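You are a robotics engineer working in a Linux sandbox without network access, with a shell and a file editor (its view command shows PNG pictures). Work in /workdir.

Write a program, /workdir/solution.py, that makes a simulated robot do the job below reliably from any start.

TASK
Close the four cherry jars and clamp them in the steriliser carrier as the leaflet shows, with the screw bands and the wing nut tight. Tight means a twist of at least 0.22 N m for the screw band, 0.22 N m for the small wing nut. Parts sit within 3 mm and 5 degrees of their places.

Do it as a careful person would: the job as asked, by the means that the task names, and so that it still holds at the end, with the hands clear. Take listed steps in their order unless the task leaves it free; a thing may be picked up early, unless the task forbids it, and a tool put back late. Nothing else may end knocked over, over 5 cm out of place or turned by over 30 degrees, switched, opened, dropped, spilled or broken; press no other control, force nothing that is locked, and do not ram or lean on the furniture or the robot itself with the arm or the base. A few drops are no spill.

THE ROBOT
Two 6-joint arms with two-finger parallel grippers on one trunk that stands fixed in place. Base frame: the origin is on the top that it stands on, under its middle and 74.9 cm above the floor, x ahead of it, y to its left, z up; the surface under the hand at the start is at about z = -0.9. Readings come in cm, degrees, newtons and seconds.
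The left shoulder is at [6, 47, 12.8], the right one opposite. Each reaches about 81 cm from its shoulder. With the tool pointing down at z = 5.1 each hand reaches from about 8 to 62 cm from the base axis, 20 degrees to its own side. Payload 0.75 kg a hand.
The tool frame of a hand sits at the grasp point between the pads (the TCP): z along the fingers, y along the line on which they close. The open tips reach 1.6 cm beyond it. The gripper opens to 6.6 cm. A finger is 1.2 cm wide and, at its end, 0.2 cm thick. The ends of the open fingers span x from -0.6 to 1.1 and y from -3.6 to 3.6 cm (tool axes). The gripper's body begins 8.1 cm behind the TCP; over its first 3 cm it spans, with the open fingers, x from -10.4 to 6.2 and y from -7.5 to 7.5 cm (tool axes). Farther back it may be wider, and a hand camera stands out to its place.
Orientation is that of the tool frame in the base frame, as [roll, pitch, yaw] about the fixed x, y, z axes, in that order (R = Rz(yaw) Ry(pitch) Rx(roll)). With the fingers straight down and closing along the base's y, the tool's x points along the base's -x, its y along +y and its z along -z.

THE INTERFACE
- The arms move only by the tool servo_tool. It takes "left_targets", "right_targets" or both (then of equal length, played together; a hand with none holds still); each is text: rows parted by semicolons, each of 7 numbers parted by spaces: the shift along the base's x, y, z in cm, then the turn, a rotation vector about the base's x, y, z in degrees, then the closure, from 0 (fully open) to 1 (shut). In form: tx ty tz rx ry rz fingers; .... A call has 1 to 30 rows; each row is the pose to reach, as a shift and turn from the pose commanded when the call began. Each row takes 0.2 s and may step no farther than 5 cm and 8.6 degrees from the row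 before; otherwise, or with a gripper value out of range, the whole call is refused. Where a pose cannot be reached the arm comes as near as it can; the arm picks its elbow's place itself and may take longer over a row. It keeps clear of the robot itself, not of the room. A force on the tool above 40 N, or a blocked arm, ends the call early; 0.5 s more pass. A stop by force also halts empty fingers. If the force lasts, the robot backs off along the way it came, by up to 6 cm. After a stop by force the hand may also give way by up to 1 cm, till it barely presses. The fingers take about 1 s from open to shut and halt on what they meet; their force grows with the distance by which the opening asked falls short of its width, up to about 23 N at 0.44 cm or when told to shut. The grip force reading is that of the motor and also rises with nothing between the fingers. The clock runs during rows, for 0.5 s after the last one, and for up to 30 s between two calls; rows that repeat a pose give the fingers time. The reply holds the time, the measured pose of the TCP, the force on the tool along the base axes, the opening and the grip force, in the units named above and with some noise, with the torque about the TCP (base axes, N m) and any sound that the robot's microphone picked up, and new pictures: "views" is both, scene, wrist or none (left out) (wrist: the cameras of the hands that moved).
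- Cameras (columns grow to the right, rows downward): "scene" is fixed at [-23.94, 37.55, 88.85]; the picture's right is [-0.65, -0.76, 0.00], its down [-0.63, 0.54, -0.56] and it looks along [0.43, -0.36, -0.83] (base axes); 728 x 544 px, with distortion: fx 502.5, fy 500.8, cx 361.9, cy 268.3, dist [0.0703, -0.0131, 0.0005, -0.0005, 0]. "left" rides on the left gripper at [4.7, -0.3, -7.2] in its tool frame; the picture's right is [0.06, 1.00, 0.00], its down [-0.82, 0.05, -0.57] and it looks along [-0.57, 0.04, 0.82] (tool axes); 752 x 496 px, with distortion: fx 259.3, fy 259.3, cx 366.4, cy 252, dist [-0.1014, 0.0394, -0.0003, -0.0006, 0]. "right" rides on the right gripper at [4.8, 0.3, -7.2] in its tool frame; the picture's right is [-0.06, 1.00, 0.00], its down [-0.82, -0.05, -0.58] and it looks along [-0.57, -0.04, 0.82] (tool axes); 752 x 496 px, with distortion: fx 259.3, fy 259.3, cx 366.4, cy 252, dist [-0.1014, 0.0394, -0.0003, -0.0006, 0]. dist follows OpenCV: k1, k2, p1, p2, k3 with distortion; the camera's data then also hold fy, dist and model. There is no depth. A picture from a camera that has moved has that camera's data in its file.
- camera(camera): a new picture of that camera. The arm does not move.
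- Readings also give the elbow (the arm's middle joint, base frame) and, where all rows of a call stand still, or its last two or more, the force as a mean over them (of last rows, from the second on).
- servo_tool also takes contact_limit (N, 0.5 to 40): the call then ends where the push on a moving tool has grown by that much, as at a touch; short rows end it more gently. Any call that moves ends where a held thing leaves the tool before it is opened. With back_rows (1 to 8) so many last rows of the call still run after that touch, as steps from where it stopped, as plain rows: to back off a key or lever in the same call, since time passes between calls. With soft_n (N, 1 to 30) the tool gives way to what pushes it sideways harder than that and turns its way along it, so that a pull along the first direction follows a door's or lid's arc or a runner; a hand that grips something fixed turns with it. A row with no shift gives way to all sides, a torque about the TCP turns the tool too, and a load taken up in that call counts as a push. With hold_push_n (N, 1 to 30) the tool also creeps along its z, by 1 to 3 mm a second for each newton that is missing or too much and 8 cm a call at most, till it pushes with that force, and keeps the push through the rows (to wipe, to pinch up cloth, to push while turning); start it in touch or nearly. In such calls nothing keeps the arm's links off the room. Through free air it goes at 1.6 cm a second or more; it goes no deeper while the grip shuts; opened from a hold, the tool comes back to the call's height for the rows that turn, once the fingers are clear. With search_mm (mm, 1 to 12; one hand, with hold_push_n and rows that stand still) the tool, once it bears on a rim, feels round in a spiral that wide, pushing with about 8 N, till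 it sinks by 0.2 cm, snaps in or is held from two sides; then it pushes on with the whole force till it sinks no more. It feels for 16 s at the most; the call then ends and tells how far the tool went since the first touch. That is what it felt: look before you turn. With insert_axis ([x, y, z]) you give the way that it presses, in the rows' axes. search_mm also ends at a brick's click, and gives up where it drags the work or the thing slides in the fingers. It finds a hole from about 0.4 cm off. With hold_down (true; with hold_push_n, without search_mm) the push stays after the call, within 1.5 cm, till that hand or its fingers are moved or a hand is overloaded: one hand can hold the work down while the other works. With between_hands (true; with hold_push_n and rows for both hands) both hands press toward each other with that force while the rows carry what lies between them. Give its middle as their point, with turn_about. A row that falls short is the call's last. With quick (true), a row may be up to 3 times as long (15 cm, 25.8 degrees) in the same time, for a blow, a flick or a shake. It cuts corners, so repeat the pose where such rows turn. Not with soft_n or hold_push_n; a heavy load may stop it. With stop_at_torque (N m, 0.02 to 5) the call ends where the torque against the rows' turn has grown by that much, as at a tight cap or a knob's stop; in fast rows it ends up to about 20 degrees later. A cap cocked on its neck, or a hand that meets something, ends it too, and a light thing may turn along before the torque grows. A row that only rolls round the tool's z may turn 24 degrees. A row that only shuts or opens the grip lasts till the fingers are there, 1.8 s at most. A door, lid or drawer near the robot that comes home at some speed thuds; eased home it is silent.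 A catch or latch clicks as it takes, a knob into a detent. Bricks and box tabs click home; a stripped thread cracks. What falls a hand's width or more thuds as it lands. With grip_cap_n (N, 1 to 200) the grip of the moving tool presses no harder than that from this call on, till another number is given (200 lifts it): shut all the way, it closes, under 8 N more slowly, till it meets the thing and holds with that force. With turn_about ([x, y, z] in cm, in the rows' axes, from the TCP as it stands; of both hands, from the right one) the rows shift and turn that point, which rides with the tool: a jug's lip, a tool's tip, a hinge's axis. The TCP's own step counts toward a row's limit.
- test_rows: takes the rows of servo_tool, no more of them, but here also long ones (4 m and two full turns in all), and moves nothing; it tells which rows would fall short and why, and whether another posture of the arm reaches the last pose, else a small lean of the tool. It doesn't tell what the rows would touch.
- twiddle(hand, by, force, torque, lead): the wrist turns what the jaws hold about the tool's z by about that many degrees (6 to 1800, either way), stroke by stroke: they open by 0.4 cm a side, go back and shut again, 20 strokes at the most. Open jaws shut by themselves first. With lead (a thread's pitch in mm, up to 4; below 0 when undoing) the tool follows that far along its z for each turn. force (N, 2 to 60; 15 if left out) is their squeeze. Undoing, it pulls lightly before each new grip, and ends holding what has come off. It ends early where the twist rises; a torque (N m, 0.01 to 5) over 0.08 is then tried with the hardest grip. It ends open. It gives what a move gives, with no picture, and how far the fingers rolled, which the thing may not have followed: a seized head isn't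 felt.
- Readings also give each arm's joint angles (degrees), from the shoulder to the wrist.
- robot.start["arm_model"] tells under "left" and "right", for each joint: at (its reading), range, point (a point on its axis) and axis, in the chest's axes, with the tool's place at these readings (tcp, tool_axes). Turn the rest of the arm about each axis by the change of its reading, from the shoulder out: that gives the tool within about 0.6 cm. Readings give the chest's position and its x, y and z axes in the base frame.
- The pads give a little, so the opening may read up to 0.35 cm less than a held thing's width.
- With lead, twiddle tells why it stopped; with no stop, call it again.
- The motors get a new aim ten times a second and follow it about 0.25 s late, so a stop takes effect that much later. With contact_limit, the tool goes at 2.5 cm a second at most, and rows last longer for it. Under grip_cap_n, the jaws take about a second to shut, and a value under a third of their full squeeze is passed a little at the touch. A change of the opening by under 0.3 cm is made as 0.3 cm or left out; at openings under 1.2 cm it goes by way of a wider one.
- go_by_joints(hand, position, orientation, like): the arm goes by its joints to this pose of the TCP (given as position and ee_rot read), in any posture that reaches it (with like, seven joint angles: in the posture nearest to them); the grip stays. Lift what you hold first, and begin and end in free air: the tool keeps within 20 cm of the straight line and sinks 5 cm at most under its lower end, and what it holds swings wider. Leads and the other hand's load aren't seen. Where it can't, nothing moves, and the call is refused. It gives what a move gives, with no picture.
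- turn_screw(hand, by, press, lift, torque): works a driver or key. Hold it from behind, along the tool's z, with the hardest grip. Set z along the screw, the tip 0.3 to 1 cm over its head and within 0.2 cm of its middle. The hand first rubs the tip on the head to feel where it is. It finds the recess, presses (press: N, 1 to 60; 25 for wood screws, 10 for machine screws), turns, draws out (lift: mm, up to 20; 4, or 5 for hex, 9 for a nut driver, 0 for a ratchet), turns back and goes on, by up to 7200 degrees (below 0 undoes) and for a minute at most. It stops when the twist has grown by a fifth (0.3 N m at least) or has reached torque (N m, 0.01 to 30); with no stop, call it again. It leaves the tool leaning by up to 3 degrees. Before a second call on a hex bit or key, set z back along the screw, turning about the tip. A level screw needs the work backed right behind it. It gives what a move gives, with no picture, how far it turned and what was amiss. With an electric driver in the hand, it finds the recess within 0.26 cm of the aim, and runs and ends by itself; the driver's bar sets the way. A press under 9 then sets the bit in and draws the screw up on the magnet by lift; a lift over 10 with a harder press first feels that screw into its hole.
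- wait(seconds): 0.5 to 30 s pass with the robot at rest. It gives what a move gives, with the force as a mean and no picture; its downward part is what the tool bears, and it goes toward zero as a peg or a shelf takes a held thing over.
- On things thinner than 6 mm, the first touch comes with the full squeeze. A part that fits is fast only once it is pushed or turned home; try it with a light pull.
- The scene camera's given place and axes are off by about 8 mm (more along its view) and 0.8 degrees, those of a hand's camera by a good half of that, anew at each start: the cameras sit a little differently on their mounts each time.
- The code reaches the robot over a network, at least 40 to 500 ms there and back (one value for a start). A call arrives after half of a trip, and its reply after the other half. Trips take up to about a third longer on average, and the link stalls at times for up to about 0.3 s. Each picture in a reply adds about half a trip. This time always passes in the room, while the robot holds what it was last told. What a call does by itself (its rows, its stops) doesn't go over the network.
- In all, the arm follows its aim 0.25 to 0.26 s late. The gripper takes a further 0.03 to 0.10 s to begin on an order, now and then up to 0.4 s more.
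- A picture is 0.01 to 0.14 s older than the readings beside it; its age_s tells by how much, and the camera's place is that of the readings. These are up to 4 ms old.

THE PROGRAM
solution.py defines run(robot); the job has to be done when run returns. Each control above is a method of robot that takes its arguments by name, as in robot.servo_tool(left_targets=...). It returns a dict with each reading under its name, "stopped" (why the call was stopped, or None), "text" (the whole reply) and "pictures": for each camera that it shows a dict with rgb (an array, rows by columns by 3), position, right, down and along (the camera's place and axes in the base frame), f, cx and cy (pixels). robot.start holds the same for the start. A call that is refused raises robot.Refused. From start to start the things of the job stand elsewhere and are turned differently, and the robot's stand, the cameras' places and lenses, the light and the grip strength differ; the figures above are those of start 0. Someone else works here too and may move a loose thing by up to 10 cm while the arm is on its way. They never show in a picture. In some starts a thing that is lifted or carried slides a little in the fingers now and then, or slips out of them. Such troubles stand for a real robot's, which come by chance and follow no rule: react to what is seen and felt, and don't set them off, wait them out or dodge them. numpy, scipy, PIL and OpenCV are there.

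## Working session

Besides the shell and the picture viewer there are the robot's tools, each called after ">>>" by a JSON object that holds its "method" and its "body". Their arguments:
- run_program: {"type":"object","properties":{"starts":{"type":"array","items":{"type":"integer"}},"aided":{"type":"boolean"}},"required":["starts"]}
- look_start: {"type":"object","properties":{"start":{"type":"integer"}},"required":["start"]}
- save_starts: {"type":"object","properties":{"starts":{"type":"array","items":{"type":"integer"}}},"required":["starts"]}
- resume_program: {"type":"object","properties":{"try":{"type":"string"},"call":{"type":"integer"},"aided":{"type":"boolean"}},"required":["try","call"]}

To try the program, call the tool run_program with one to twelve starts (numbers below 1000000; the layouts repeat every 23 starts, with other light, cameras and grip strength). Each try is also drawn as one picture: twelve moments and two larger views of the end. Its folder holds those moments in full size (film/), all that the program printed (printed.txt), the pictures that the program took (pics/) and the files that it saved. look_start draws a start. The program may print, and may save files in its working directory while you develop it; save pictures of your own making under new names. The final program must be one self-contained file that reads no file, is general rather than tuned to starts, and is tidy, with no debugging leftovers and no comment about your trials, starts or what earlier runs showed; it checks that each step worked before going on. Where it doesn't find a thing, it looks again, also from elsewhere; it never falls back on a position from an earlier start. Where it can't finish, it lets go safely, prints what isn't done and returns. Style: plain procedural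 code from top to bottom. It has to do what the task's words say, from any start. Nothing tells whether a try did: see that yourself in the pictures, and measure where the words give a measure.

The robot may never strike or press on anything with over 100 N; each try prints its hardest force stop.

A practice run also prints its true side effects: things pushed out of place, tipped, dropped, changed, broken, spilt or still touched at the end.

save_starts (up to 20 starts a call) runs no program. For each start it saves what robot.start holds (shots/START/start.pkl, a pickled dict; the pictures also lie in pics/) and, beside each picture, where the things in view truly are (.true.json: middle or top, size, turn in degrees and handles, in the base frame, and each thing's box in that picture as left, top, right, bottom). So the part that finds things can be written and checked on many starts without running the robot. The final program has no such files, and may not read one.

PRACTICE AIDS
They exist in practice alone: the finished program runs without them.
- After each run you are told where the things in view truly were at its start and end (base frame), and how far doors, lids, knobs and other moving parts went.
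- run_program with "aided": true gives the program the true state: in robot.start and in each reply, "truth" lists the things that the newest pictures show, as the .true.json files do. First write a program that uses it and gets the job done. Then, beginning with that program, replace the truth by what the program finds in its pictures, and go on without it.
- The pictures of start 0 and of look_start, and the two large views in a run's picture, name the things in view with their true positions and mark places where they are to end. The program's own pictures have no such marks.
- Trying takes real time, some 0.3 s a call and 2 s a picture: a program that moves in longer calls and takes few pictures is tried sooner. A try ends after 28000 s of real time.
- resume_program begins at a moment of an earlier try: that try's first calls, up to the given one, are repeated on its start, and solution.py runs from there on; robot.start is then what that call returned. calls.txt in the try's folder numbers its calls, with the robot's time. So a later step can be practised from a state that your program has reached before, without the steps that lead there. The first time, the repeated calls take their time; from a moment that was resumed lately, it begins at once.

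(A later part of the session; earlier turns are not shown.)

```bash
    height, here = cell["table"] + 14.8 + hanging, tool_of(arm)
    up = upright_path(arm, here, here[2, 3], max(height, here[2, 3]))
    down = upright_path(arm, goal, max(height, goal[2, 3]), goal[2, 3])
    posts, shares, crossings = posts_of(cell), np.linspace(0, 1, 13)[1:-1], []
    for rolled in (shares, np.clip(2 * shares - 1, 0, 1), np.clip(2 * shares, 0, 1), np.clip(3 * shares - 1, 0, 1)):
        poses = [true_tool(arm, up[-1] + (down[0] - up[-1]) * ([share] * 5 + [roll])) for share, roll in zip(shares, rolled)]
        crossings.append([moved(pose, Z * max(height - pose[2, 3], 0)) for pose in poses])
    crossing = max(crossings, key=lambda poses: min(2, *(clearance(pose, posts) for pose in poses)))
    move_freely(arm, up[1:] + [within_reach(arm, pose) for pose in crossing] + down)
    return norm(tool_of(arm)[:3, 3] - goal[:3, 3]) < 2.5


def park(cell, arm):
    side = SIDE[arm["hand"]]
    goal = tool_pose((28, 42 * side, 28), -50 * side)
    if norm(tool_of(arm)[:3, 3] - goal[:3, 3]) > 5:
        travel(cell, arm, goal)


def make_room(cell, arm):
    for other in cell["arms"]:
        if other is not arm:
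            park(cell, other)
EOF
cat > p4_task.py <<'EOF'


# ---------------------------------------------------------------- looking round

# Where the left hand looks from (x, y, z, heading) and at (x, y); the right hand mirrors it.
LOOKOUTS = [(20, 6, 30, -70, 21, 0), (10, 22, 30, -70, 8, 18), (25, 22, 30, -50, 26, 20),
            (36, 12, 28, -40, 46, 4), (42, 30, 30, -30, 48, 28), (28, 42, 30, -60, 28, 42)]
# Views of the carrier: distance toward the shoulder, sideways and up, and the hand's roll.
CARRIER_VIEWS = [(3, 0, 18, 0), (7, -6, 18, -70), (4, 0, 17, -140), (18, 10, 16, -10), (6, 7, 22, 70), (10, 0, 20, 140)]
TABLE_CORNERS = (-12, -55), (84, 60)
LEAST_SCORE = {"jar": 0.3, "stopper": 0.55, "band": 0.2, "cross": 0.45, "nut": 0.3, "leaflet": 0.3}


def scan(cell, arm):
    """Pictures of an arm's side of the table; each round turns the hand another way."""
    make_room(cell, arm)
    side, views = SIDE[arm["hand"]], []
    for x, y, z, heading, at_x, at_y in LOOKOUTS:
        heading += (0, 60, -40)[cell["rounds"] % 3]
        travel(cell, arm, tool_pose((x, y * side, z), heading * side, np.array([at_x - x, (at_y - y) * side, -z])))
        views.append(look(arm))
    return views


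def circle_carrier(cell, arm, centre):
    side, views = SIDE[arm["hand"]], []
    outward = bearing(centre - SHOULDER[arm["hand"]])
    for back, aside, up, roll in CARRIER_VIEWS:
        for farther in range(20):
            offset = direction(outward) * -(back + farther) + direction(outward + 90) * aside * side + Z * up
            goal = tool_pose(centre + offset, outward + roll * side, -offset)
            if reachable(arm, goal):
                travel(cell, arm, goal)
                views.append(dict(look(arm), aimed=True))
                break
    return views


def list_parts(cell, views):
    """Note the loose parts that the views show, clear of the robot, the carrier and the leaflet."""
    cell["loose"] = []
    for kind in ("leaflet", "stopper", "cross", "jar", "band", "nut"):
        posts = posts_of(cell)
        wanted = len(SEATS.get(kind, [None])) - sum(part["kind"] == kind for part in cell["placed"])
        found = [{"kind": kind, "pose": pose} for score, pose in spot(kind, views, *TABLE_CORNERS, cell["table"])
                 if score > LEAST_SCORE[kind] and (norm(posts[:, :2] - pose[:2, 3], axis=1) - posts[:, 2]).min() > 0.5
                 and sum(name == kind and norm(place - pose[:3, 3]) < 3 for name, place in cell["mistaken"]) < 2]
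        cell["loose"] += found[:wanted]
    cell["rounds"] += 1


def survey(cell):
    list_parts(cell, [view for arm in cell["arms"] for view in scan(cell, arm)])


def get_bearings(cell):
    """Find the carrier, calibrate both arms on it and find the parts."""
    for _ in range(3):
        views, carrier = [], None
        for arm in cell["arms"]:
            seen = scan(cell, arm)
            note_wood(arm, seen)
            found = [entry for view in seen for entry in spot("carrier", [view], (0, -40), (60, 40), cell["table"])[:1]]
            if found:
                carrier = max(found, key=lambda entry: entry[0])[1]
                views += seen + circle_carrier(cell, arm, carrier[:3, 3])
        carrier = None if carrier is None else calibrate(cell["arms"], views, carrier)
        if carrier is not None:
            cell.update(carrier=carrier, table=carrier[2, 3])
            list_parts(cell, views)
            return
        cell["rounds"] += 1
    raise RuntimeError("the carrier was not found")


def find_assembly(cell, view, others=()):
    """The carrier's pose as this view shows it, or None."""
    pose, share, _ = fit(view, assembly(cell), [0.3, 0.3, 0.05, 0.1, 0.1, 2], others)
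    if share < 0.4:
        return None
    cell["carrier"] = frame((*pose[:2, 3], cell["table"]), Z * bearing(pose[:, 0]))
    return pose


# ---------------------------------------------------------------- planning grips

# Where the parts end, in the carrier's frame; a band and the nut on the start of their thread.
SEATS = {"jar": [frame((x, y, 0.8)) for x, y in WELLS], "stopper": [frame((x, y, 7.4)) for x, y in WELLS],
         "band": [frame((x, y, 7.6)) for x, y in WELLS], "cross": [frame(Z * 9.3, Z * 45)], "nut": [frame(Z * 12.1)]}
# How each is held: the height and width of the pinch and its place along the tool's x, the turns of
# the hand to the part, the turn after which the grip repeats, and how deep the part goes into its seat.
GRIPS = {
    "jar": {"height": 4.9, "width": 5.5, "forward": 0.25, "twists": [0], "period": 15, "depth": 1.6},
    "stopper": {"height": 1.1, "width": 4.9, "forward": 0.25, "twists": [0], "period": 15, "depth": 0.6},
    "band": {"height": 1.15, "width": 5.65, "forward": 0.25, "twists": [0], "period": 15, "depth": 1.0},
    "cross": {"height": 1.35, "width": 2.3, "forward": 0.25, "twists": [45, 20, 70], "period": 90, "depth": 3.2},
    "nut": {"height": 0.85, "width": 5.3, "forward": 0.0, "twists": [90], "period": 180, "depth": 0.4},
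}
LEANS = (0, 8, -8, 16, 24, 32)
HOVER = 3.2


def grip_of(kind, lean, twist, forward):
    """The tool's pose in the frame of the part that it holds."""
    return (frame(Z * GRIPS[kind]["height"], Z * twist) @ frame(rotation=Y * (180 - lean)) @ frame((-forward, 0, -1.0)))


def best_turn(arm, pose, grip, period, rise, posts, roll=0):
    """Of the part's like turns, the one with the most room for the hand, as (merit, pose)."""
    best = (-np.inf, pose)
    for yaw in range(0, 360, period):
        turned = pose @ frame(rotation=Z * yaw)
        tool = turned @ grip
        if reachable(arm, moved(tool, Z * rise)) and reachable(arm, tool):
            room, joints = clearance(tool, posts), joints_for(arm, tool)
            merit = min(room, 1.5) - 0.002 * abs(joints[5] - roll) - 0.03 * max(30 - joints[2], 0)
            if room > 0.3 and merit > best[0]:
                best = (merit, turned)
    return best


def plan_route(cell, part, target, seated=True):
    """The best way for one hand to take a part to a target pose; its merit is -inf if there is none."""
    kind, spec = part["kind"], GRIPS[part["kind"]]
    screwed_at_once = seated and kind == "nut"
    rest = dict(cell, loose=[other for other in cell["loose"] if other is not part])
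    around_part, around_target = posts_of(rest, part["pose"][:3, 3]), posts_of(rest, target[:3, 3])
    best = {"merit": -np.inf}
    for lean in [0] if screwed_at_once else LEANS:
        for twist in spec["twists"]:
            cost = 0.04 * abs(lean) + 0.01 * abs(twist - spec["twists"][0])
            for arm in cell["arms"] if best["merit"] < 3 - cost else []:
                grip = grip_of(kind, lean, twist, spec["forward"])
                taking, start = best_turn(arm, part["pose"], grip, spec["period"], HOVER, around_part)
                giving, end = best_turn(arm, target, grip, 90 if seated and kind == "cross" else 15,
                                        spec["depth"] + 1, around_target, -90 * screwed_at_once)
                if taking + giving - cost > best["merit"]:
                    best = {"merit": taking + giving - cost, "arm": arm, "part": part, "grip": grip, "from": start, "to": end}
    return best


def plan_relay(cell, part, target):
    """A route to a free place on the table from which the part can go on to its target."""
    posts = posts_of(dict(cell, loose=[other for other in cell["loose"] if other is not part]))
    size = max(np.hypot(x, y) + radius for x, y, _, radius, _, _ in SHAPES[part["kind"]]["solids"])
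    places = [np.array([x, y, cell["table"]]) for x in range(10, 50, 2) for y in range(-30, 31, 2)]
    places = [place for place in places if (norm(posts[:, :2] - place[:2], axis=1) - posts[:, 2]).min() > size + 1.5]
    for place in sorted(places, key=lambda place: max(norm(place - shoulder) for shoulder in SHOULDER.values()))[:40]:
        route = plan_route(cell, part, frame(place), seated=False)
        if route["merit"] > -np.inf and plan_route(cell, dict(part, pose=route["to"]), target)["merit"] > -np.inf:
            return route
    return None


# ---------------------------------------------------------------- picking and placing

def holds(arm, kind):
    return arm["closure"] == 1 and abs(reading(arm, "grip_width") - GRIPS[kind]["width"]) < 0.45


def level(pose):
    return frame(pose[:3, 3], Z * bearing(pose[:, 0]))


def rise(arm, height):
    here = tool_of(arm)
    move_freely(arm, upright_path(arm, here, here[2, 3], here[2, 3] + height)[1:], pace=1.5)


def let_go(arm):
    play(arm, [arm["joints"]])
    set_opening(arm, FULL_OPENING)


def close_in(cell, arm, kind, pose, grip, view, others):
    """Bring the open fingers round a part that the view shows, and shut them on it."""
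    for height in (HOVER, 0, None):
        pose, share, _ = fit(view, [{"kind": kind, "pose": pose}], [0.5, 0.5, 0.1, 0.1, 0.1, 6], others, search=20)
        if share < 0.4:
            return False
        goal = moved(level(pose) @ grip, Z * (height or 0))
        if height:
            move_freely(arm, upright_path(arm, goal, max(tool_of(arm)[2, 3], goal[2, 3]), goal[2, 3]), pace=3)
        elif norm(goal[:2, 3] - tool_of(arm)[:2, 3]) > 0.2:
            settle(arm, moved(goal, Z * (tool_of(arm)[2, 3] - goal[2, 3])), upright=0.5)
        if not height and not settle(arm, goal, sideways=0.12):
            return False
        if height is not None:
            view = look(arm)
    set_opening(arm, 0)
    return holds(arm, kind)


def pick(cell, route):
    """Take a loose part off the table. Returns whether the hand holds it."""
    arm, part, pose = route["arm"], route["part"], route["from"]
    kind, place = part["kind"], pose[:3, 3]
    cell["loose"] = [other for other in cell["loose"] if other is not part]
    make_room(cell, arm)
    travel(cell, arm, moved(pose @ route["grip"], Z * 13))
    view = look(arm)
    found = [seen for score, seen in spot(kind, [view], place - 14, place + 14, cell["table"])
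             if score > LEAST_SCORE[kind] and norm(seen[:3, 3] - place) < 3]
    if not found:
        cell["mistaken"].append((kind, place))
        return False
    if close_in(cell, arm, kind, nearest_turn(found[0], pose, GRIPS[kind]["period"]), route["grip"], view, cell["loose"]):
        rise(arm, 2)
    if not holds(arm, kind):
        let_go(arm)
    return holds(arm, kind)


def in_hand(arm, kind, grip, view):
    """The held part as the view shows it, or None."""
    tool = tool_of(arm)
    pose, share, _ = fit(view, [{"kind": kind, "pose": tool @ inv(grip)}], [0.2, 0.1, 0.2, 0.5, 1.5, 3],
                         search=20, axes=tool[:3, :3])
    return {"kind": kind, "pose": pose} if share > 0.4 and holds(arm, kind) else None


def wiggle(arm, foot):
    """Circle the foot of the held part round where it bears."""
    shifts = direction(np.arange(16) * 67.5) * np.r_[np.linspace(0.15, 0.4, 13), 0.3, 0.15, 0][:, None]
    play(arm, [arm["aim"] + wrist_nudge(arm, foot, shift) for shift in shifts])


def lower(arm, goal, foot, depth):
    """Lower the held part in steps that press but lightly. Returns how far above the goal it stays."""
    stalls = 0
    while stalls < 2:
        before, miss = arm["joints"], apply(tool_of(arm), foot) - apply(goal, foot)
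        if miss[2] < 0.12 or arm["reply"]["stopped"]:
            break
        inside = miss[2] < depth - 0.5
        step = min(miss[2] + 0.05, 0.7 if inside else 0.45)
        below = joints_for(arm, moved(tool_of(arm), -Z * step))
        way = move(arm, [below + wrist_nudge(arm, foot, -miss * (not inside))], pace=0.3)
        gained = miss[2] - (apply(tool_of(arm), foot) - apply(goal, foot))[2]
        if gained > step - 0.12:
            trust_readings(arm, before, way)
        elif gained < 0.1:
            stalls += 1
            if stalls == 1 and miss[2] > 0.3:
                wiggle(arm, foot)
    return (apply(tool_of(arm), foot) - apply(goal, foot))[2]


def set_down(cell, route, pose):
    """Stand the held part on the table."""
    arm, grip, kind = route["arm"], route["grip"], route["part"]["kind"]
    travel(cell, arm, moved(pose @ grip, Z * 2), grip[2, 3])
    held = in_hand(arm, kind, grip, look(arm))
    if held:
        grip = inv(held["pose"]) @ tool_of(arm)
    if holds(arm, kind):
        settle(arm, moved(pose @ grip, Z * 0.6), sideways=0.3, upright=0.3)
        lower(arm, pose @ grip, inv(grip)[:3, 3], 0)
        cell["loose"].append({"kind": kind, "pose": pose})
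    let_go(arm)


def insert(cell, arm, kind, grip, seat):
    """Put the held part, which hovers over its seat, into it. Returns whether it went in."""
    depth = GRIPS[kind]["depth"]
    for _ in range(4):
        view = look(arm)
        held = in_hand(arm, kind, grip, view)
        carrier = find_assembly(cell, view, [held]) if held else None
        if carrier is None:
            return False
        grip = inv(held["pose"]) @ tool_of(arm)
        target = carrier @ seat
        goal, foot = (target if kind == "cross" else nearest_turn(target, held["pose"], 1)) @ grip, inv(grip)[:3, 3]
        settle(arm, moved(goal, Z * (depth + 0.35)), foot, sideways=0.04)
        if holds(arm, kind) and lower(arm, goal, foot, depth) < 0.3:
            return holds(arm, kind)
        if not holds(arm, kind):
            return False
        rise(arm, goal[2, 3] + depth + 1 - tool_of(arm)[2, 3])
    return False


def inspect(cell, arm, kind, seat):
    """Where a part that should be on that seat is, in the carrier's frame, or None."""
    view = look(arm)
    carrier = find_assembly(cell, view, [{"kind": kind, "pose": cell["carrier"] @ seat}])
    if carrier is None:
        return None
    pose, share, _ = fit(view, [{"kind": kind, "pose": carrier @ seat}], [0.2, 0.2, 0.2, 1, 1, 5], assembly(cell))
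    return inv(carrier) @ pose if share > 0.4 else None


# ---------------------------------------------------------------- screwing

# The turn of one stroke, the push while running down and the height of the part's foot when home.
THREADS = {"band": {"stroke": 110, "push": 7, "home": 7.05}, "nut": {"stroke": 180, "push": 3, "home": 11.5}}
TIGHT = 0.3


def plan_strokes(cell, kind, pose):
    """The arm and the part's turn with which a whole stroke has the most room."""
    grip, posts, best = grip_of(kind, 0, GRIPS[kind]["twists"][0], 0), posts_of(cell, pose[:3, 3]), (-np.inf, None, None)
    sweep = np.linspace(0, THREADS[kind]["stroke"], 8)
    for arm in cell["arms"]:
        for yaw in range(0, 360, 5 if kind == "band" else 180):
            start = pose @ frame(rotation=Z * yaw)
            roll = joints_for(arm, start @ grip)[5]
            if reachable(arm, moved(start @ grip, Z * 0.5)) and roll + sweep[-1] < HIGHEST[5]:
                room = min(clearance(start @ frame(-0.5 * Z, -Z * turn) @ grip, posts) for turn in sweep)
                merit = min(room, 1.5) - 0.001 * abs(roll + sweep[4]) - 0.02 * norm(tool_of(arm)[:3, 3] - pose[:3, 3])
                if merit > best[0]:
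                    best = (merit, arm, start)
    return best[1], best[2], grip


def twist_of(arm, readings=1):
    """The torque against a clockwise turn, as a mean of some readings."""
    torques = [reading(arm, "wrist_torque")[2]]
    for _ in range(readings - 1):
        play(arm, [arm["aim"]])
        torques.append(reading(arm, "wrist_torque")[2])
    return np.mean(torques)


def turn_pressing(arm, force, angle, step, **options):
    aim = pressing(arm, force)
    rolls = np.linspace(0, angle, int(np.ceil(angle / step)) + 1)
    return play(arm, [aim] + [aim + roll * np.eye(6)[5] for roll in rolls], **options)


def tighten(arm, kind, friction):
    """Bear down, so that what is below can't turn along, and twist by small steps until it is tight."""
    height = tool_of(arm)[2, 3]
    for force in (13, 16, 19) if kind == "band" else (6, 10, 14):
        aim = np.r_[pressing(arm, force)[:5], max(arm["aim"][5], arm["joints"][5])]
        for _ in range(6):
            aim = aim + 1.5 * np.eye(6)[5]
            play(arm, [aim] * 2)
            if not holds(arm, kind) or tool_of(arm)[2, 3] < height - 0.5:
                return False
            if twist_of(arm) - friction > TIGHT and twist_of(arm, 4) - friction > TIGHT:
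                return True
    return False


def screw_home(cell, kind, seat, holder=None):
    """Run a band or the nut down its thread by strokes and tighten it. Returns its last seat, or None."""
    thread, frictions = THREADS[kind], []
    arm, pose, grip = plan_strokes(cell, kind, cell["carrier"] @ level(seat))
    if arm is None:
        return None
    if holder is None:
        make_room(cell, arm)
        over = moved(pose @ grip, Z * HOVER)
        if norm(tool_of(arm)[:3, 3] - over[:3, 3]) > 3:
            travel(cell, arm, over)
        move_freely(arm, [within_reach(arm, over)])
        settle(arm, true_tool(arm, within_reach(arm, moved(pose @ grip, Z * 1.7))), Z * 1.6, upright=0.3)
    seat = inv(cell["carrier"]) @ pose
    for _ in range(30):
        if not holds(arm, kind):
            settle(arm, cell["carrier"] @ seat @ grip, sideways=0.25, upright=0.3)
            seen = inspect(cell, arm, kind, seat)
            if seen is None:
                return None
            seat = level(seen)
            settle(arm, cell["carrier"] @ seat @ grip, sideways=0.07)
            set_opening(arm, 0)
        start = arm["joints"]
        near_home = seat[2, 3] - thread["home"] < 0.3
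        turn_pressing(arm, thread["push"], thread["stroke"], 6.5 if near_home else 8, stop_at_torque=0.12)
        friction = np.median(frictions or [0.1])
        if near_home and (arm["reply"]["stopped"] or twist_of(arm, 2) - friction > 0.1):
            if tighten(arm, kind, friction):
                turned = arm["joints"][5] - start[5]
                let_go(arm)
                rise(arm, HOVER)
                return inspect(cell, arm, kind, moved(seat, Z * (thread["home"] - seat[2, 3]), -Z * turned))
        turned = arm["joints"][5] - start[5]
        back = turned if kind == "band" else 180 * round(turned / 180)
        seat = seat @ frame(rotation=Z * (back - turned))
        let_go(arm)
        move_freely(arm, [arm["joints"] - back * np.eye(6)[5]])
        frictions.append(-twist_of(arm))
    return None


# ---------------------------------------------------------------- the job

def choose_route(cell, kind, seats):
    """The part and seat to join next, so that the rest stay as easy as may be."""
    parts = [part for part in cell["loose"] if part["kind"] == kind]
    routes = [[plan_route(cell, part, cell["carrier"] @ seat) for seat in seats] for part in parts]
    merits = np.maximum([[route["merit"] for route in row] for row in routes], -10)
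    row, column = max(zip(*linear_sum_assignment(-merits)), key=lambda pair: merits[pair])
    return parts[row], column, routes[row][column]


def install(cell, route, seat):
    """Carry the held part to its seat and fasten it. Returns where it sits then, or None."""
    arm, grip, kind = route["arm"], route["grip"], route["part"]["kind"]
    travel(cell, arm, moved(cell["carrier"] @ seat @ grip, Z * (GRIPS[kind]["depth"] + 1.5)), grip[2, 3])
    if not insert(cell, arm, kind, grip, seat):
        if holds(arm, kind):
            set_down(cell, route, route["from"])
        let_go(arm)
        return None
    if kind == "nut":
        return screw_home(cell, kind, seat, arm)
    let_go(arm)
    rise(arm, HOVER)
    seat = inspect(cell, arm, kind, seat)
    return screw_home(cell, kind, seat) if kind == "band" and seat is not None else seat


def fit_all(cell, kind):
    """Put every part of one kind in its place."""
    seats, setbacks = list(SEATS[kind]), 0
    while seats:
        if setbacks > 5:
            raise RuntimeError(f"a {kind} could not be put in its place")
        if any(part["kind"] == kind for part in cell["loose"]):
            part, index, route = choose_route(cell, kind, seats)
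            if route["merit"] == -np.inf:
                route = plan_relay(cell, part, cell["carrier"] @ seats[index])
                if route and pick(cell, route):
                    set_down(cell, route, route["to"])
                    setbacks += 0.5
                    continue
            elif pick(cell, route):
                seat = install(cell, route, inv(cell["carrier"]) @ route["to"])
                if seat is not None:
                    cell["placed"].append({"kind": kind, "seat": level(seat)})
                    del seats[index]
                    continue
        setbacks += 1
        survey(cell)


def run(robot):
    cell = {"arms": [new_arm(robot, hand) for hand in ("right", "left")], "table": -0.5,
            "loose": [], "placed": [], "mistaken": [], "rounds": 0}
    try:
        get_bearings(cell)
        for kind in SEATS:
            fit_all(cell, kind)
        print("Done: the jars are closed and clamped.")
    except RuntimeError as error:
        print("Not done:", error)
    for arm in cell["arms"]:
        let_go(arm)
        park(cell, arm)
EOF
sed -i 's/from scipy.optimize import least_squares/from scipy.optimize import least_squares, linear_sum_assignment/' p1_geometry.py
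cat > ../dev/harness.py <<'EOF'


# ================= development harness =================
import pickle, sys, time, traceback, copy
np.set_printoptions(precision=2, suppress=True, linewidth=220, legacy='1.25')
DEV = dict(n=0, fits=[], truth={}, out=None, cell=None, clock=0, views={})
def say(*a): print(DEV['n'], 't%.0f' % DEV['clock'], *a, file=DEV['out'], flush=True)
def stack(): return '>'.join([f.name for f in traceback.extract_stack() if f.name in OWN and f.name not in ('run','fit_all','play','move','move_freely','fit','install')][-3:])
def strip(arm): return {k: v for k, v in arm.items() if k not in ('robot', 'reply')}
class Tap:
    def __init__(s, r): s.r = r; s.start = r.start; s.Refused = r.Refused
    def test_rows(s, **k): DEV['n'] += 1; return s.r.test_rows(**k)
    def servo_tool(s, **k):
        r = s.r.servo_tool(**k); DEV['n'] += 1; DEV['clock'] = r['clock']; h = 'left' if 'left_targets' in k else 'right'; c = DEV['cell']
        arm = [a for a in c['arms'] if a['hand'] == h][0]; q = inverse(h, read_tool(r, h)); T = true_tool(arm, q)
        ex = {a: b for a, b in r.items() if not any(x in a for x in ('position','ee_rot','wrist_','grip_width','finger_force','joint','elbow','chest','clock','text','pictures','truth','stopped','mean force'))}
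        say('  .', h[0], stack(), k[h + '_targets'].count(';') + 1, T[:3, 3] - Z * c['table'], 'tl', np.degrees(T[:2, 2]).round(1), 'q5 %.1f' % q[5], 'F', r[h + '_wrist_force'], 'Tz', r[h + '_wrist_torque'][2], 'w', r[h + '_grip_width'], r[h + '_finger_force'], r['stopped'] or '', ex or '')
        if r['stopped'] and 'torque' not in r['stopped'] or ex: say('!!', stack(), r['stopped'], ex)
        if r['pictures']: DEV['truth'] = r.get('truth', []); DEV['rgb'] = r['pictures'][h]['rgb']
        return r
OWN = {k for k, v in list(globals().items()) if getattr(v, '__code__', None) and v.__globals__ is globals()} - {'say', 'stack'}
def tap(name, after):
    f = globals()[name]
    def g(*a, **k):
        t = time.process_time(); r = f(*a, **k); DEV['dt'] = time.process_time() - t; after(r, *a, **k); return r
    globals()[name] = g
def after_view(v, arm, reply):
    v['n'] = DEV['n']; v['truth'] = DEV['truth']
    DEV['views'][v['n']] = dict({k: x for k, x in v.items() if k not in ('image', 'arm')}, hand=arm['hand'], png=cv2.imencode('.png', DEV['rgb'])[1])
def after_fit(r, view, parts, spread, others=(), **k):
    if 'sight_carrier' in stack(): return
    kind = parts[0]['kind']; t = [t for t in view['truth'] if kind in t['name']]; s = ''
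    if t:
        t = min(t, key=lambda t: norm(t['centre'] - r[0][:3, 3])); s = 'TRUE %s %s yaw %s tilt %s' % (t['centre'][:2], t['foot_top_z'][0], t['yaw'], t['tilt'])
    say(' fit', stack(), kind, r[0][:3, 3], 'yaw %.0f' % bearing(r[0][:, 0]), 'd', difference(r[0], parts[0]['pose']), 'share %.2f' % r[1], s)
    DEV['fits'].append(dict(n=view['n'], parts=copy.deepcopy(parts), spread=spread, others=copy.deepcopy(list(others)), k=k, pose=r[0], share=r[1], where=stack()))
def snapshot(cell):
    DEV.setdefault('cells', {})[DEV['n']] = copy.deepcopy(dict(cell, arms=[strip(a) for a in cell['arms']]))
def after_route(r, cell, kind, seats):
    snapshot(cell); rt = r[2]
    say('ROUTE', kind, r[0]['pose'][:2, 3], 'merit %.2f' % rt['merit'], 'cpu %.1f' % DEV['dt'], *([rt['arm']['hand'], 'to', rt['to'][:2, 3], 'lean %.0f' % np.degrees(np.arccos(-rt['grip'][2, 2].clip(-1, 1)))] if 'arm' in rt else []))
tap('make_view', after_view); tap('fit', after_fit); tap('choose_route', after_route)
tap('list_parts', lambda r, cell, views: say('PARTS cpu %.1f' % DEV['dt'], [(p['kind'], *p['pose'][:2, 3].round(1).tolist()) for p in cell['loose']]))
tap('calibrate', lambda r, arms, *a: say('CAL cpu %.1f' % DEV['dt'], None if r is None else r[:3, 3], *[a['errors'].round(1) for a in arms]))
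for nm in ('pick', 'insert', 'lower', 'tighten', 'wiggle'): tap(nm, lambda r, *a, nm=nm, **k: say(nm.upper(), r))
tap('inspect', lambda r, cell, arm, kind, seat, *a: say('INSPECT', kind, None if r is None else (r[:3, 3], difference(r, seat))))
tap('settle', lambda r, *a, **k: r or say('!! settle failed', stack()))
real_run, real_bearings, real_fit_all = run, get_bearings, fit_all
def get_bearings(cell):
    DEV['cell'] = cell
    if not RESUME: return real_bearings(cell)
    old = pickle.load(open('/workdir/runs/%s/dev.pkl' % RESUME[0], 'rb'))['cells'][RESUME[1]]; DEV['n'] = RESUME[1]
    for a, b in zip(cell['arms'], old.pop('arms')): a.update(b)
    cell.update(old)
def run(robot):
    DEV['out'] = open('trace.txt', 'w'); t = Tap(robot)
    if RESUME: t.start = dict(robot.start, pictures=pickle.load(open('/workdir/shots/0/start.pkl', 'rb'))['pictures'])
    try: real_run(t)
    except BaseException: say(traceback.format_exc()); print(traceback.format_exc()[-600:])
    finally:
        snapshot(DEV['cell']); pickle.dump({k: DEV[k] for k in ('fits', 'views', 'cells')}, open('dev.pkl', 'wb'))
EOF
cat > ../dev/build.sh <<'EOF'
#!/bin/bash
# build.sh [clean | RESUME-tuple] [extra python]
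cd /workdir
if [ "$1" = clean ]; then cat src/p[1-4]*.py > solution.py
else (cat src/p[1-4]*.py dev/harness.py; echo "RESUME = ${1:-None}"; echo "$2") > solution.py; fi
python3 -m py_compile solution.py && python3 -c "exec(open('solution.py').read())"
EOF
chmod +x ../dev/build.sh
python3 - <<'EOF'
s=open('/workdir/src/p4_task.py').read()
s=s.replace('''    seats, setbacks = list(SEATS[kind]), 0
    while seats:''','''    setbacks = 0
    while seats := empty_seats(cell, kind):''').replace("                    del seats[index]\n","")
s=s.replace('''def choose_route(''','''def empty_seats(cell, kind):
    return [seat for seat in SEATS[kind]
            if not any(part["kind"] == kind and norm(part["seat"][:2, 3] - seat[:2, 3]) < 2 for part in cell["placed"])]


def choose_route(''')
open('/workdir/src/p4_task.py','w').write(s)
EOF
../dev/build.sh None "def survey(cell): raise RuntimeError('survey')"
cd ../dev; cat > t12.py <<'EOF'
from off import *
from common import things, IDS, start
for f in ('p3_motion','p4_task'): exec(open(f'/workdir/src/{f}.py').read())
class R: pass
for st in map(int,sys.argv[1:]):
    th=things(st); r=R(); r.start=start(st); z0=th[0]['foot_top_z'][0]
    P=[dict(kind=KIND[t['name']],pose=frame([*t['centre'][:2],z0],Z*t['yaw'])) for t in th]
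    for p in P:
        if p['kind']=='leaflet': p['pose']=p['pose']@frame(rotation=Z*90)@frame(-9.65*X)
    C=[p for p in P if p['kind']=='carrier']
    if not C: continue
    cell=dict(arms=[new_arm(r,h) for h in SIDE],table=z0,loose=[p for p in P if p['kind']!='carrier'],placed=[],carrier=C[0]['pose']); out=''; t=time.time()
    for kind in SEATS:
        out+=' | '
        while (seats:=empty_seats(cell,kind)) and any(p['kind']==kind for p in cell['loose']):
            part,i,rt=choose_route(cell,kind,seats)
            if rt['merit']==-np.inf:
                rt=plan_relay(cell,part,cell['carrier']@seats[i]); out+='RELAY%s>%s '%(part['pose'][:2,3],rt and rt['to'][:2,3])
            if rt: out+='%s%.0f(%.1f) '%(rt['arm']['hand'][0],np.degrees(np.arccos(-rt['grip'][2,2].clip(-1,1))),rt['merit'])
            if kind=='band':
                a,p,g=plan_strokes(cell,kind,cell['carrier']@seats[i]); out+='' if a else 'NOSTROKE '
            cell['loose']=[p for p in cell['loose'] if p is not part]; cell['placed'].append(dict(kind=kind,seat=seats[i]))
    print(st,out,'%.0fs'%(time.time()-t),flush=True)
EOF
export OMP_NUM_THREADS=1; (python3 t12.py 0 1 2 3 4 6 7 8 9 10 11 >a.txt 2>&1 & python3 t12.py 12 13 14 15 16 17 18 19 20 21 22 >b.txt 2>&1; wait); cat a.txt b.txt
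```

```text
0  | l0(3.0) l0(3.0) l0(2.9) l0(2.7)  | r0(3.0) l0(2.9) r0(2.9) r8(2.6)  | r0(3.0) r0(2.9) r8(2.6) r16(2.2)  | l0(2.3)  | l0(2.9)  24s
1  | l0(3.0) l0(3.0) l0(2.8) l0(2.7)  | r0(3.0) r0(2.9) l0(2.9) r8(2.6)  | r0(3.0) r0(2.9) l8(2.5) r8(1.8)  | l0(2.3)  | l0(2.2)  23s
2  | l0(2.9) l0(2.9) l8(2.6) r24(1.8)  | r0(3.0) r0(2.8) l16(2.1) l24(2.0)  | r0(3.0) r0(2.8) r16(2.2) r24(1.4)  | l0(2.3)  | l0(2.8)  30s
3  | l0(3.0) l0(2.9) l0(2.8) r8(2.6)  | r0(3.0) r0(2.9) r8(2.6) r16(2.3)  | r0(3.0) r0(2.9) r8(2.6) r16(2.2)  | l0(2.3)  | RELAY[ 8.1 30.4]>[12.  0.] l24(1.4)  13s
4  | l0(3.0) l0(3.0) l8(2.6) l16(1.9)  | r0(3.0) l0(2.6) l8(2.5) r16(2.3)  | r0(3.0) l8(2.5) r8(2.4) l16(2.3)  | l0(2.3)  | l0(2.8)  28s
6  | l0(3.0) l0(2.9) l0(2.8) r16(2.1)  | r0(3.0) r0(2.8) l16(2.1) r16(2.0)  | r0(3.0) l0(2.9) r0(2.8) r16(1.7)  | l0(2.3)  | l0(2.1)  25s
7  | l0(3.0) l0(3.0) l0(2.9) l8(2.1)  | r0(3.0) l0(2.9) r16(2.3) r16(2.0)  | r0(3.0) r8(2.4) r16(2.1) l24(1.9)  | l0(2.3)  | l0(2.9)  13s
8  | l0(3.0) l0(3.0) l0(2.9) r16(2.2)  | r0(3.0) r0(3.0) r0(2.9) r0(2.9)  | r0(3.0) r0(3.0) r0(2.9) r8(2.6)  | l0(2.3)  | l0(2.9)  16s
9  | l0(3.0) l0(2.9) l0(2.9) l0(2.7)  | r0(3.0) l0(2.8) r8(2.6) r24(1.6)  | r0(3.0) r8(2.5) l16(2.3) l16(2.2)  | l0(2.2)  | l0(2.8)  21s
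10  | l0(3.0) l0(2.9) l8(2.4) l16(2.2)  | r0(3.0) r0(2.9) r8(2.5) r16(2.2)  | r0(3.0) r0(2.9) r8(2.5) r16(2.1)  | l0(2.3)  | l0(2.9)  20s
11  | l0(3.0) l0(3.0) l0(2.9) l0(2.7)  | r0(3.0) r0(2.9) l0(2.9) r8(2.6)  | r0(3.0) r0(2.9) r0(2.8) l8(2.5)  | l0(2.3)  | RELAY[17.5 39. ]>None  34s
12  | l0(3.0) l0(2.9) l0(2.9) l0(2.3)  | r0(3.0) l0(2.7) r8(2.6) l32(1.3)  | r0(3.0) l0(2.9) r8(2.6) l24(2.0)  | l0(2.3)  | l0(2.9)  34s
13  | l0(3.0) l0(2.9) l0(2.9) r24(2.0)  | r0(3.0) r0(2.9) r0(2.9) r16(2.2)  | r0(3.0) r0(2.9) r0(2.9) r16(2.2)  | l0(2.3)  | l0(2.9)  24s
14  | l0(3.0) l0(2.9) l0(2.9) l8(1.4)  | l0(2.9) r0(2.9) r8(2.4) r24(1.3)  | r0(2.9) l8(2.6) r16(2.2) l8(1.9)  | l0(2.3)  | l0(2.8)  28s
15  | l0(3.0) l0(3.0) l8(2.3) l16(2.2)  | r0(3.0) r0(3.0) r0(2.9) r0(2.9)  | r0(3.0) r0(3.0) r0(2.8) r0(2.6)  | l0(2.3)  | l0(3.0)  19s
16  | l0(3.0) l0(2.9) l0(2.9) r24(1.7)  | r0(3.0) r0(3.0) r0(3.0) r0(2.9)  | r0(3.0) r0(3.0) r0(2.9) r0(2.8)  | l0(2.3)  | l0(2.9)  18s
17  | l0(3.0) l0(3.0) l0(2.9) l0(2.6)  | r0(3.0) r0(2.9) r0(2.9) l0(2.8)  | r0(3.0) r0(2.9) r0(2.9) r8(2.6)  | l8(1.8)  | l0(2.1)  15s
18  | l0(3.0) l0(2.9) l0(2.9) l0(2.8)  | r0(3.0) r0(2.9) l0(2.9) l8(2.0)  | r0(3.0) r0(2.9) r16(2.2) l24(1.9)  | l0(2.3)  | l0(2.9)  23s
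19  | l0(3.0) r0(2.9) l0(2.9) l0(2.7)  | r0(3.0) r0(2.9) r0(2.9) l8(2.6)  | r0(2.9) r0(2.8) r0(2.7) r16(2.2)  | l0(2.3)  | l0(2.6)  16s
20  | l0(3.0) l0(2.9) l0(2.9) l0(2.3)  | r0(3.0) l0(2.9) r0(2.8) r16(2.2)  | r0(3.0) r0(2.8) l8(2.6) r16(1.8)  | l0(2.3)  | l0(2.1)  11s
22  | l0(3.0) l0(2.9) l0(2.9) l0(2.7)  | r0(3.0) r0(3.0) l8(2.7) r16(2.2)  | r0(3.0) r0(2.9) r16(2.3) l24(2.0)  | l0(2.2)  | RELAY[ 6.1 11.8]>[14.  0.] l8(1.1)  21s
```

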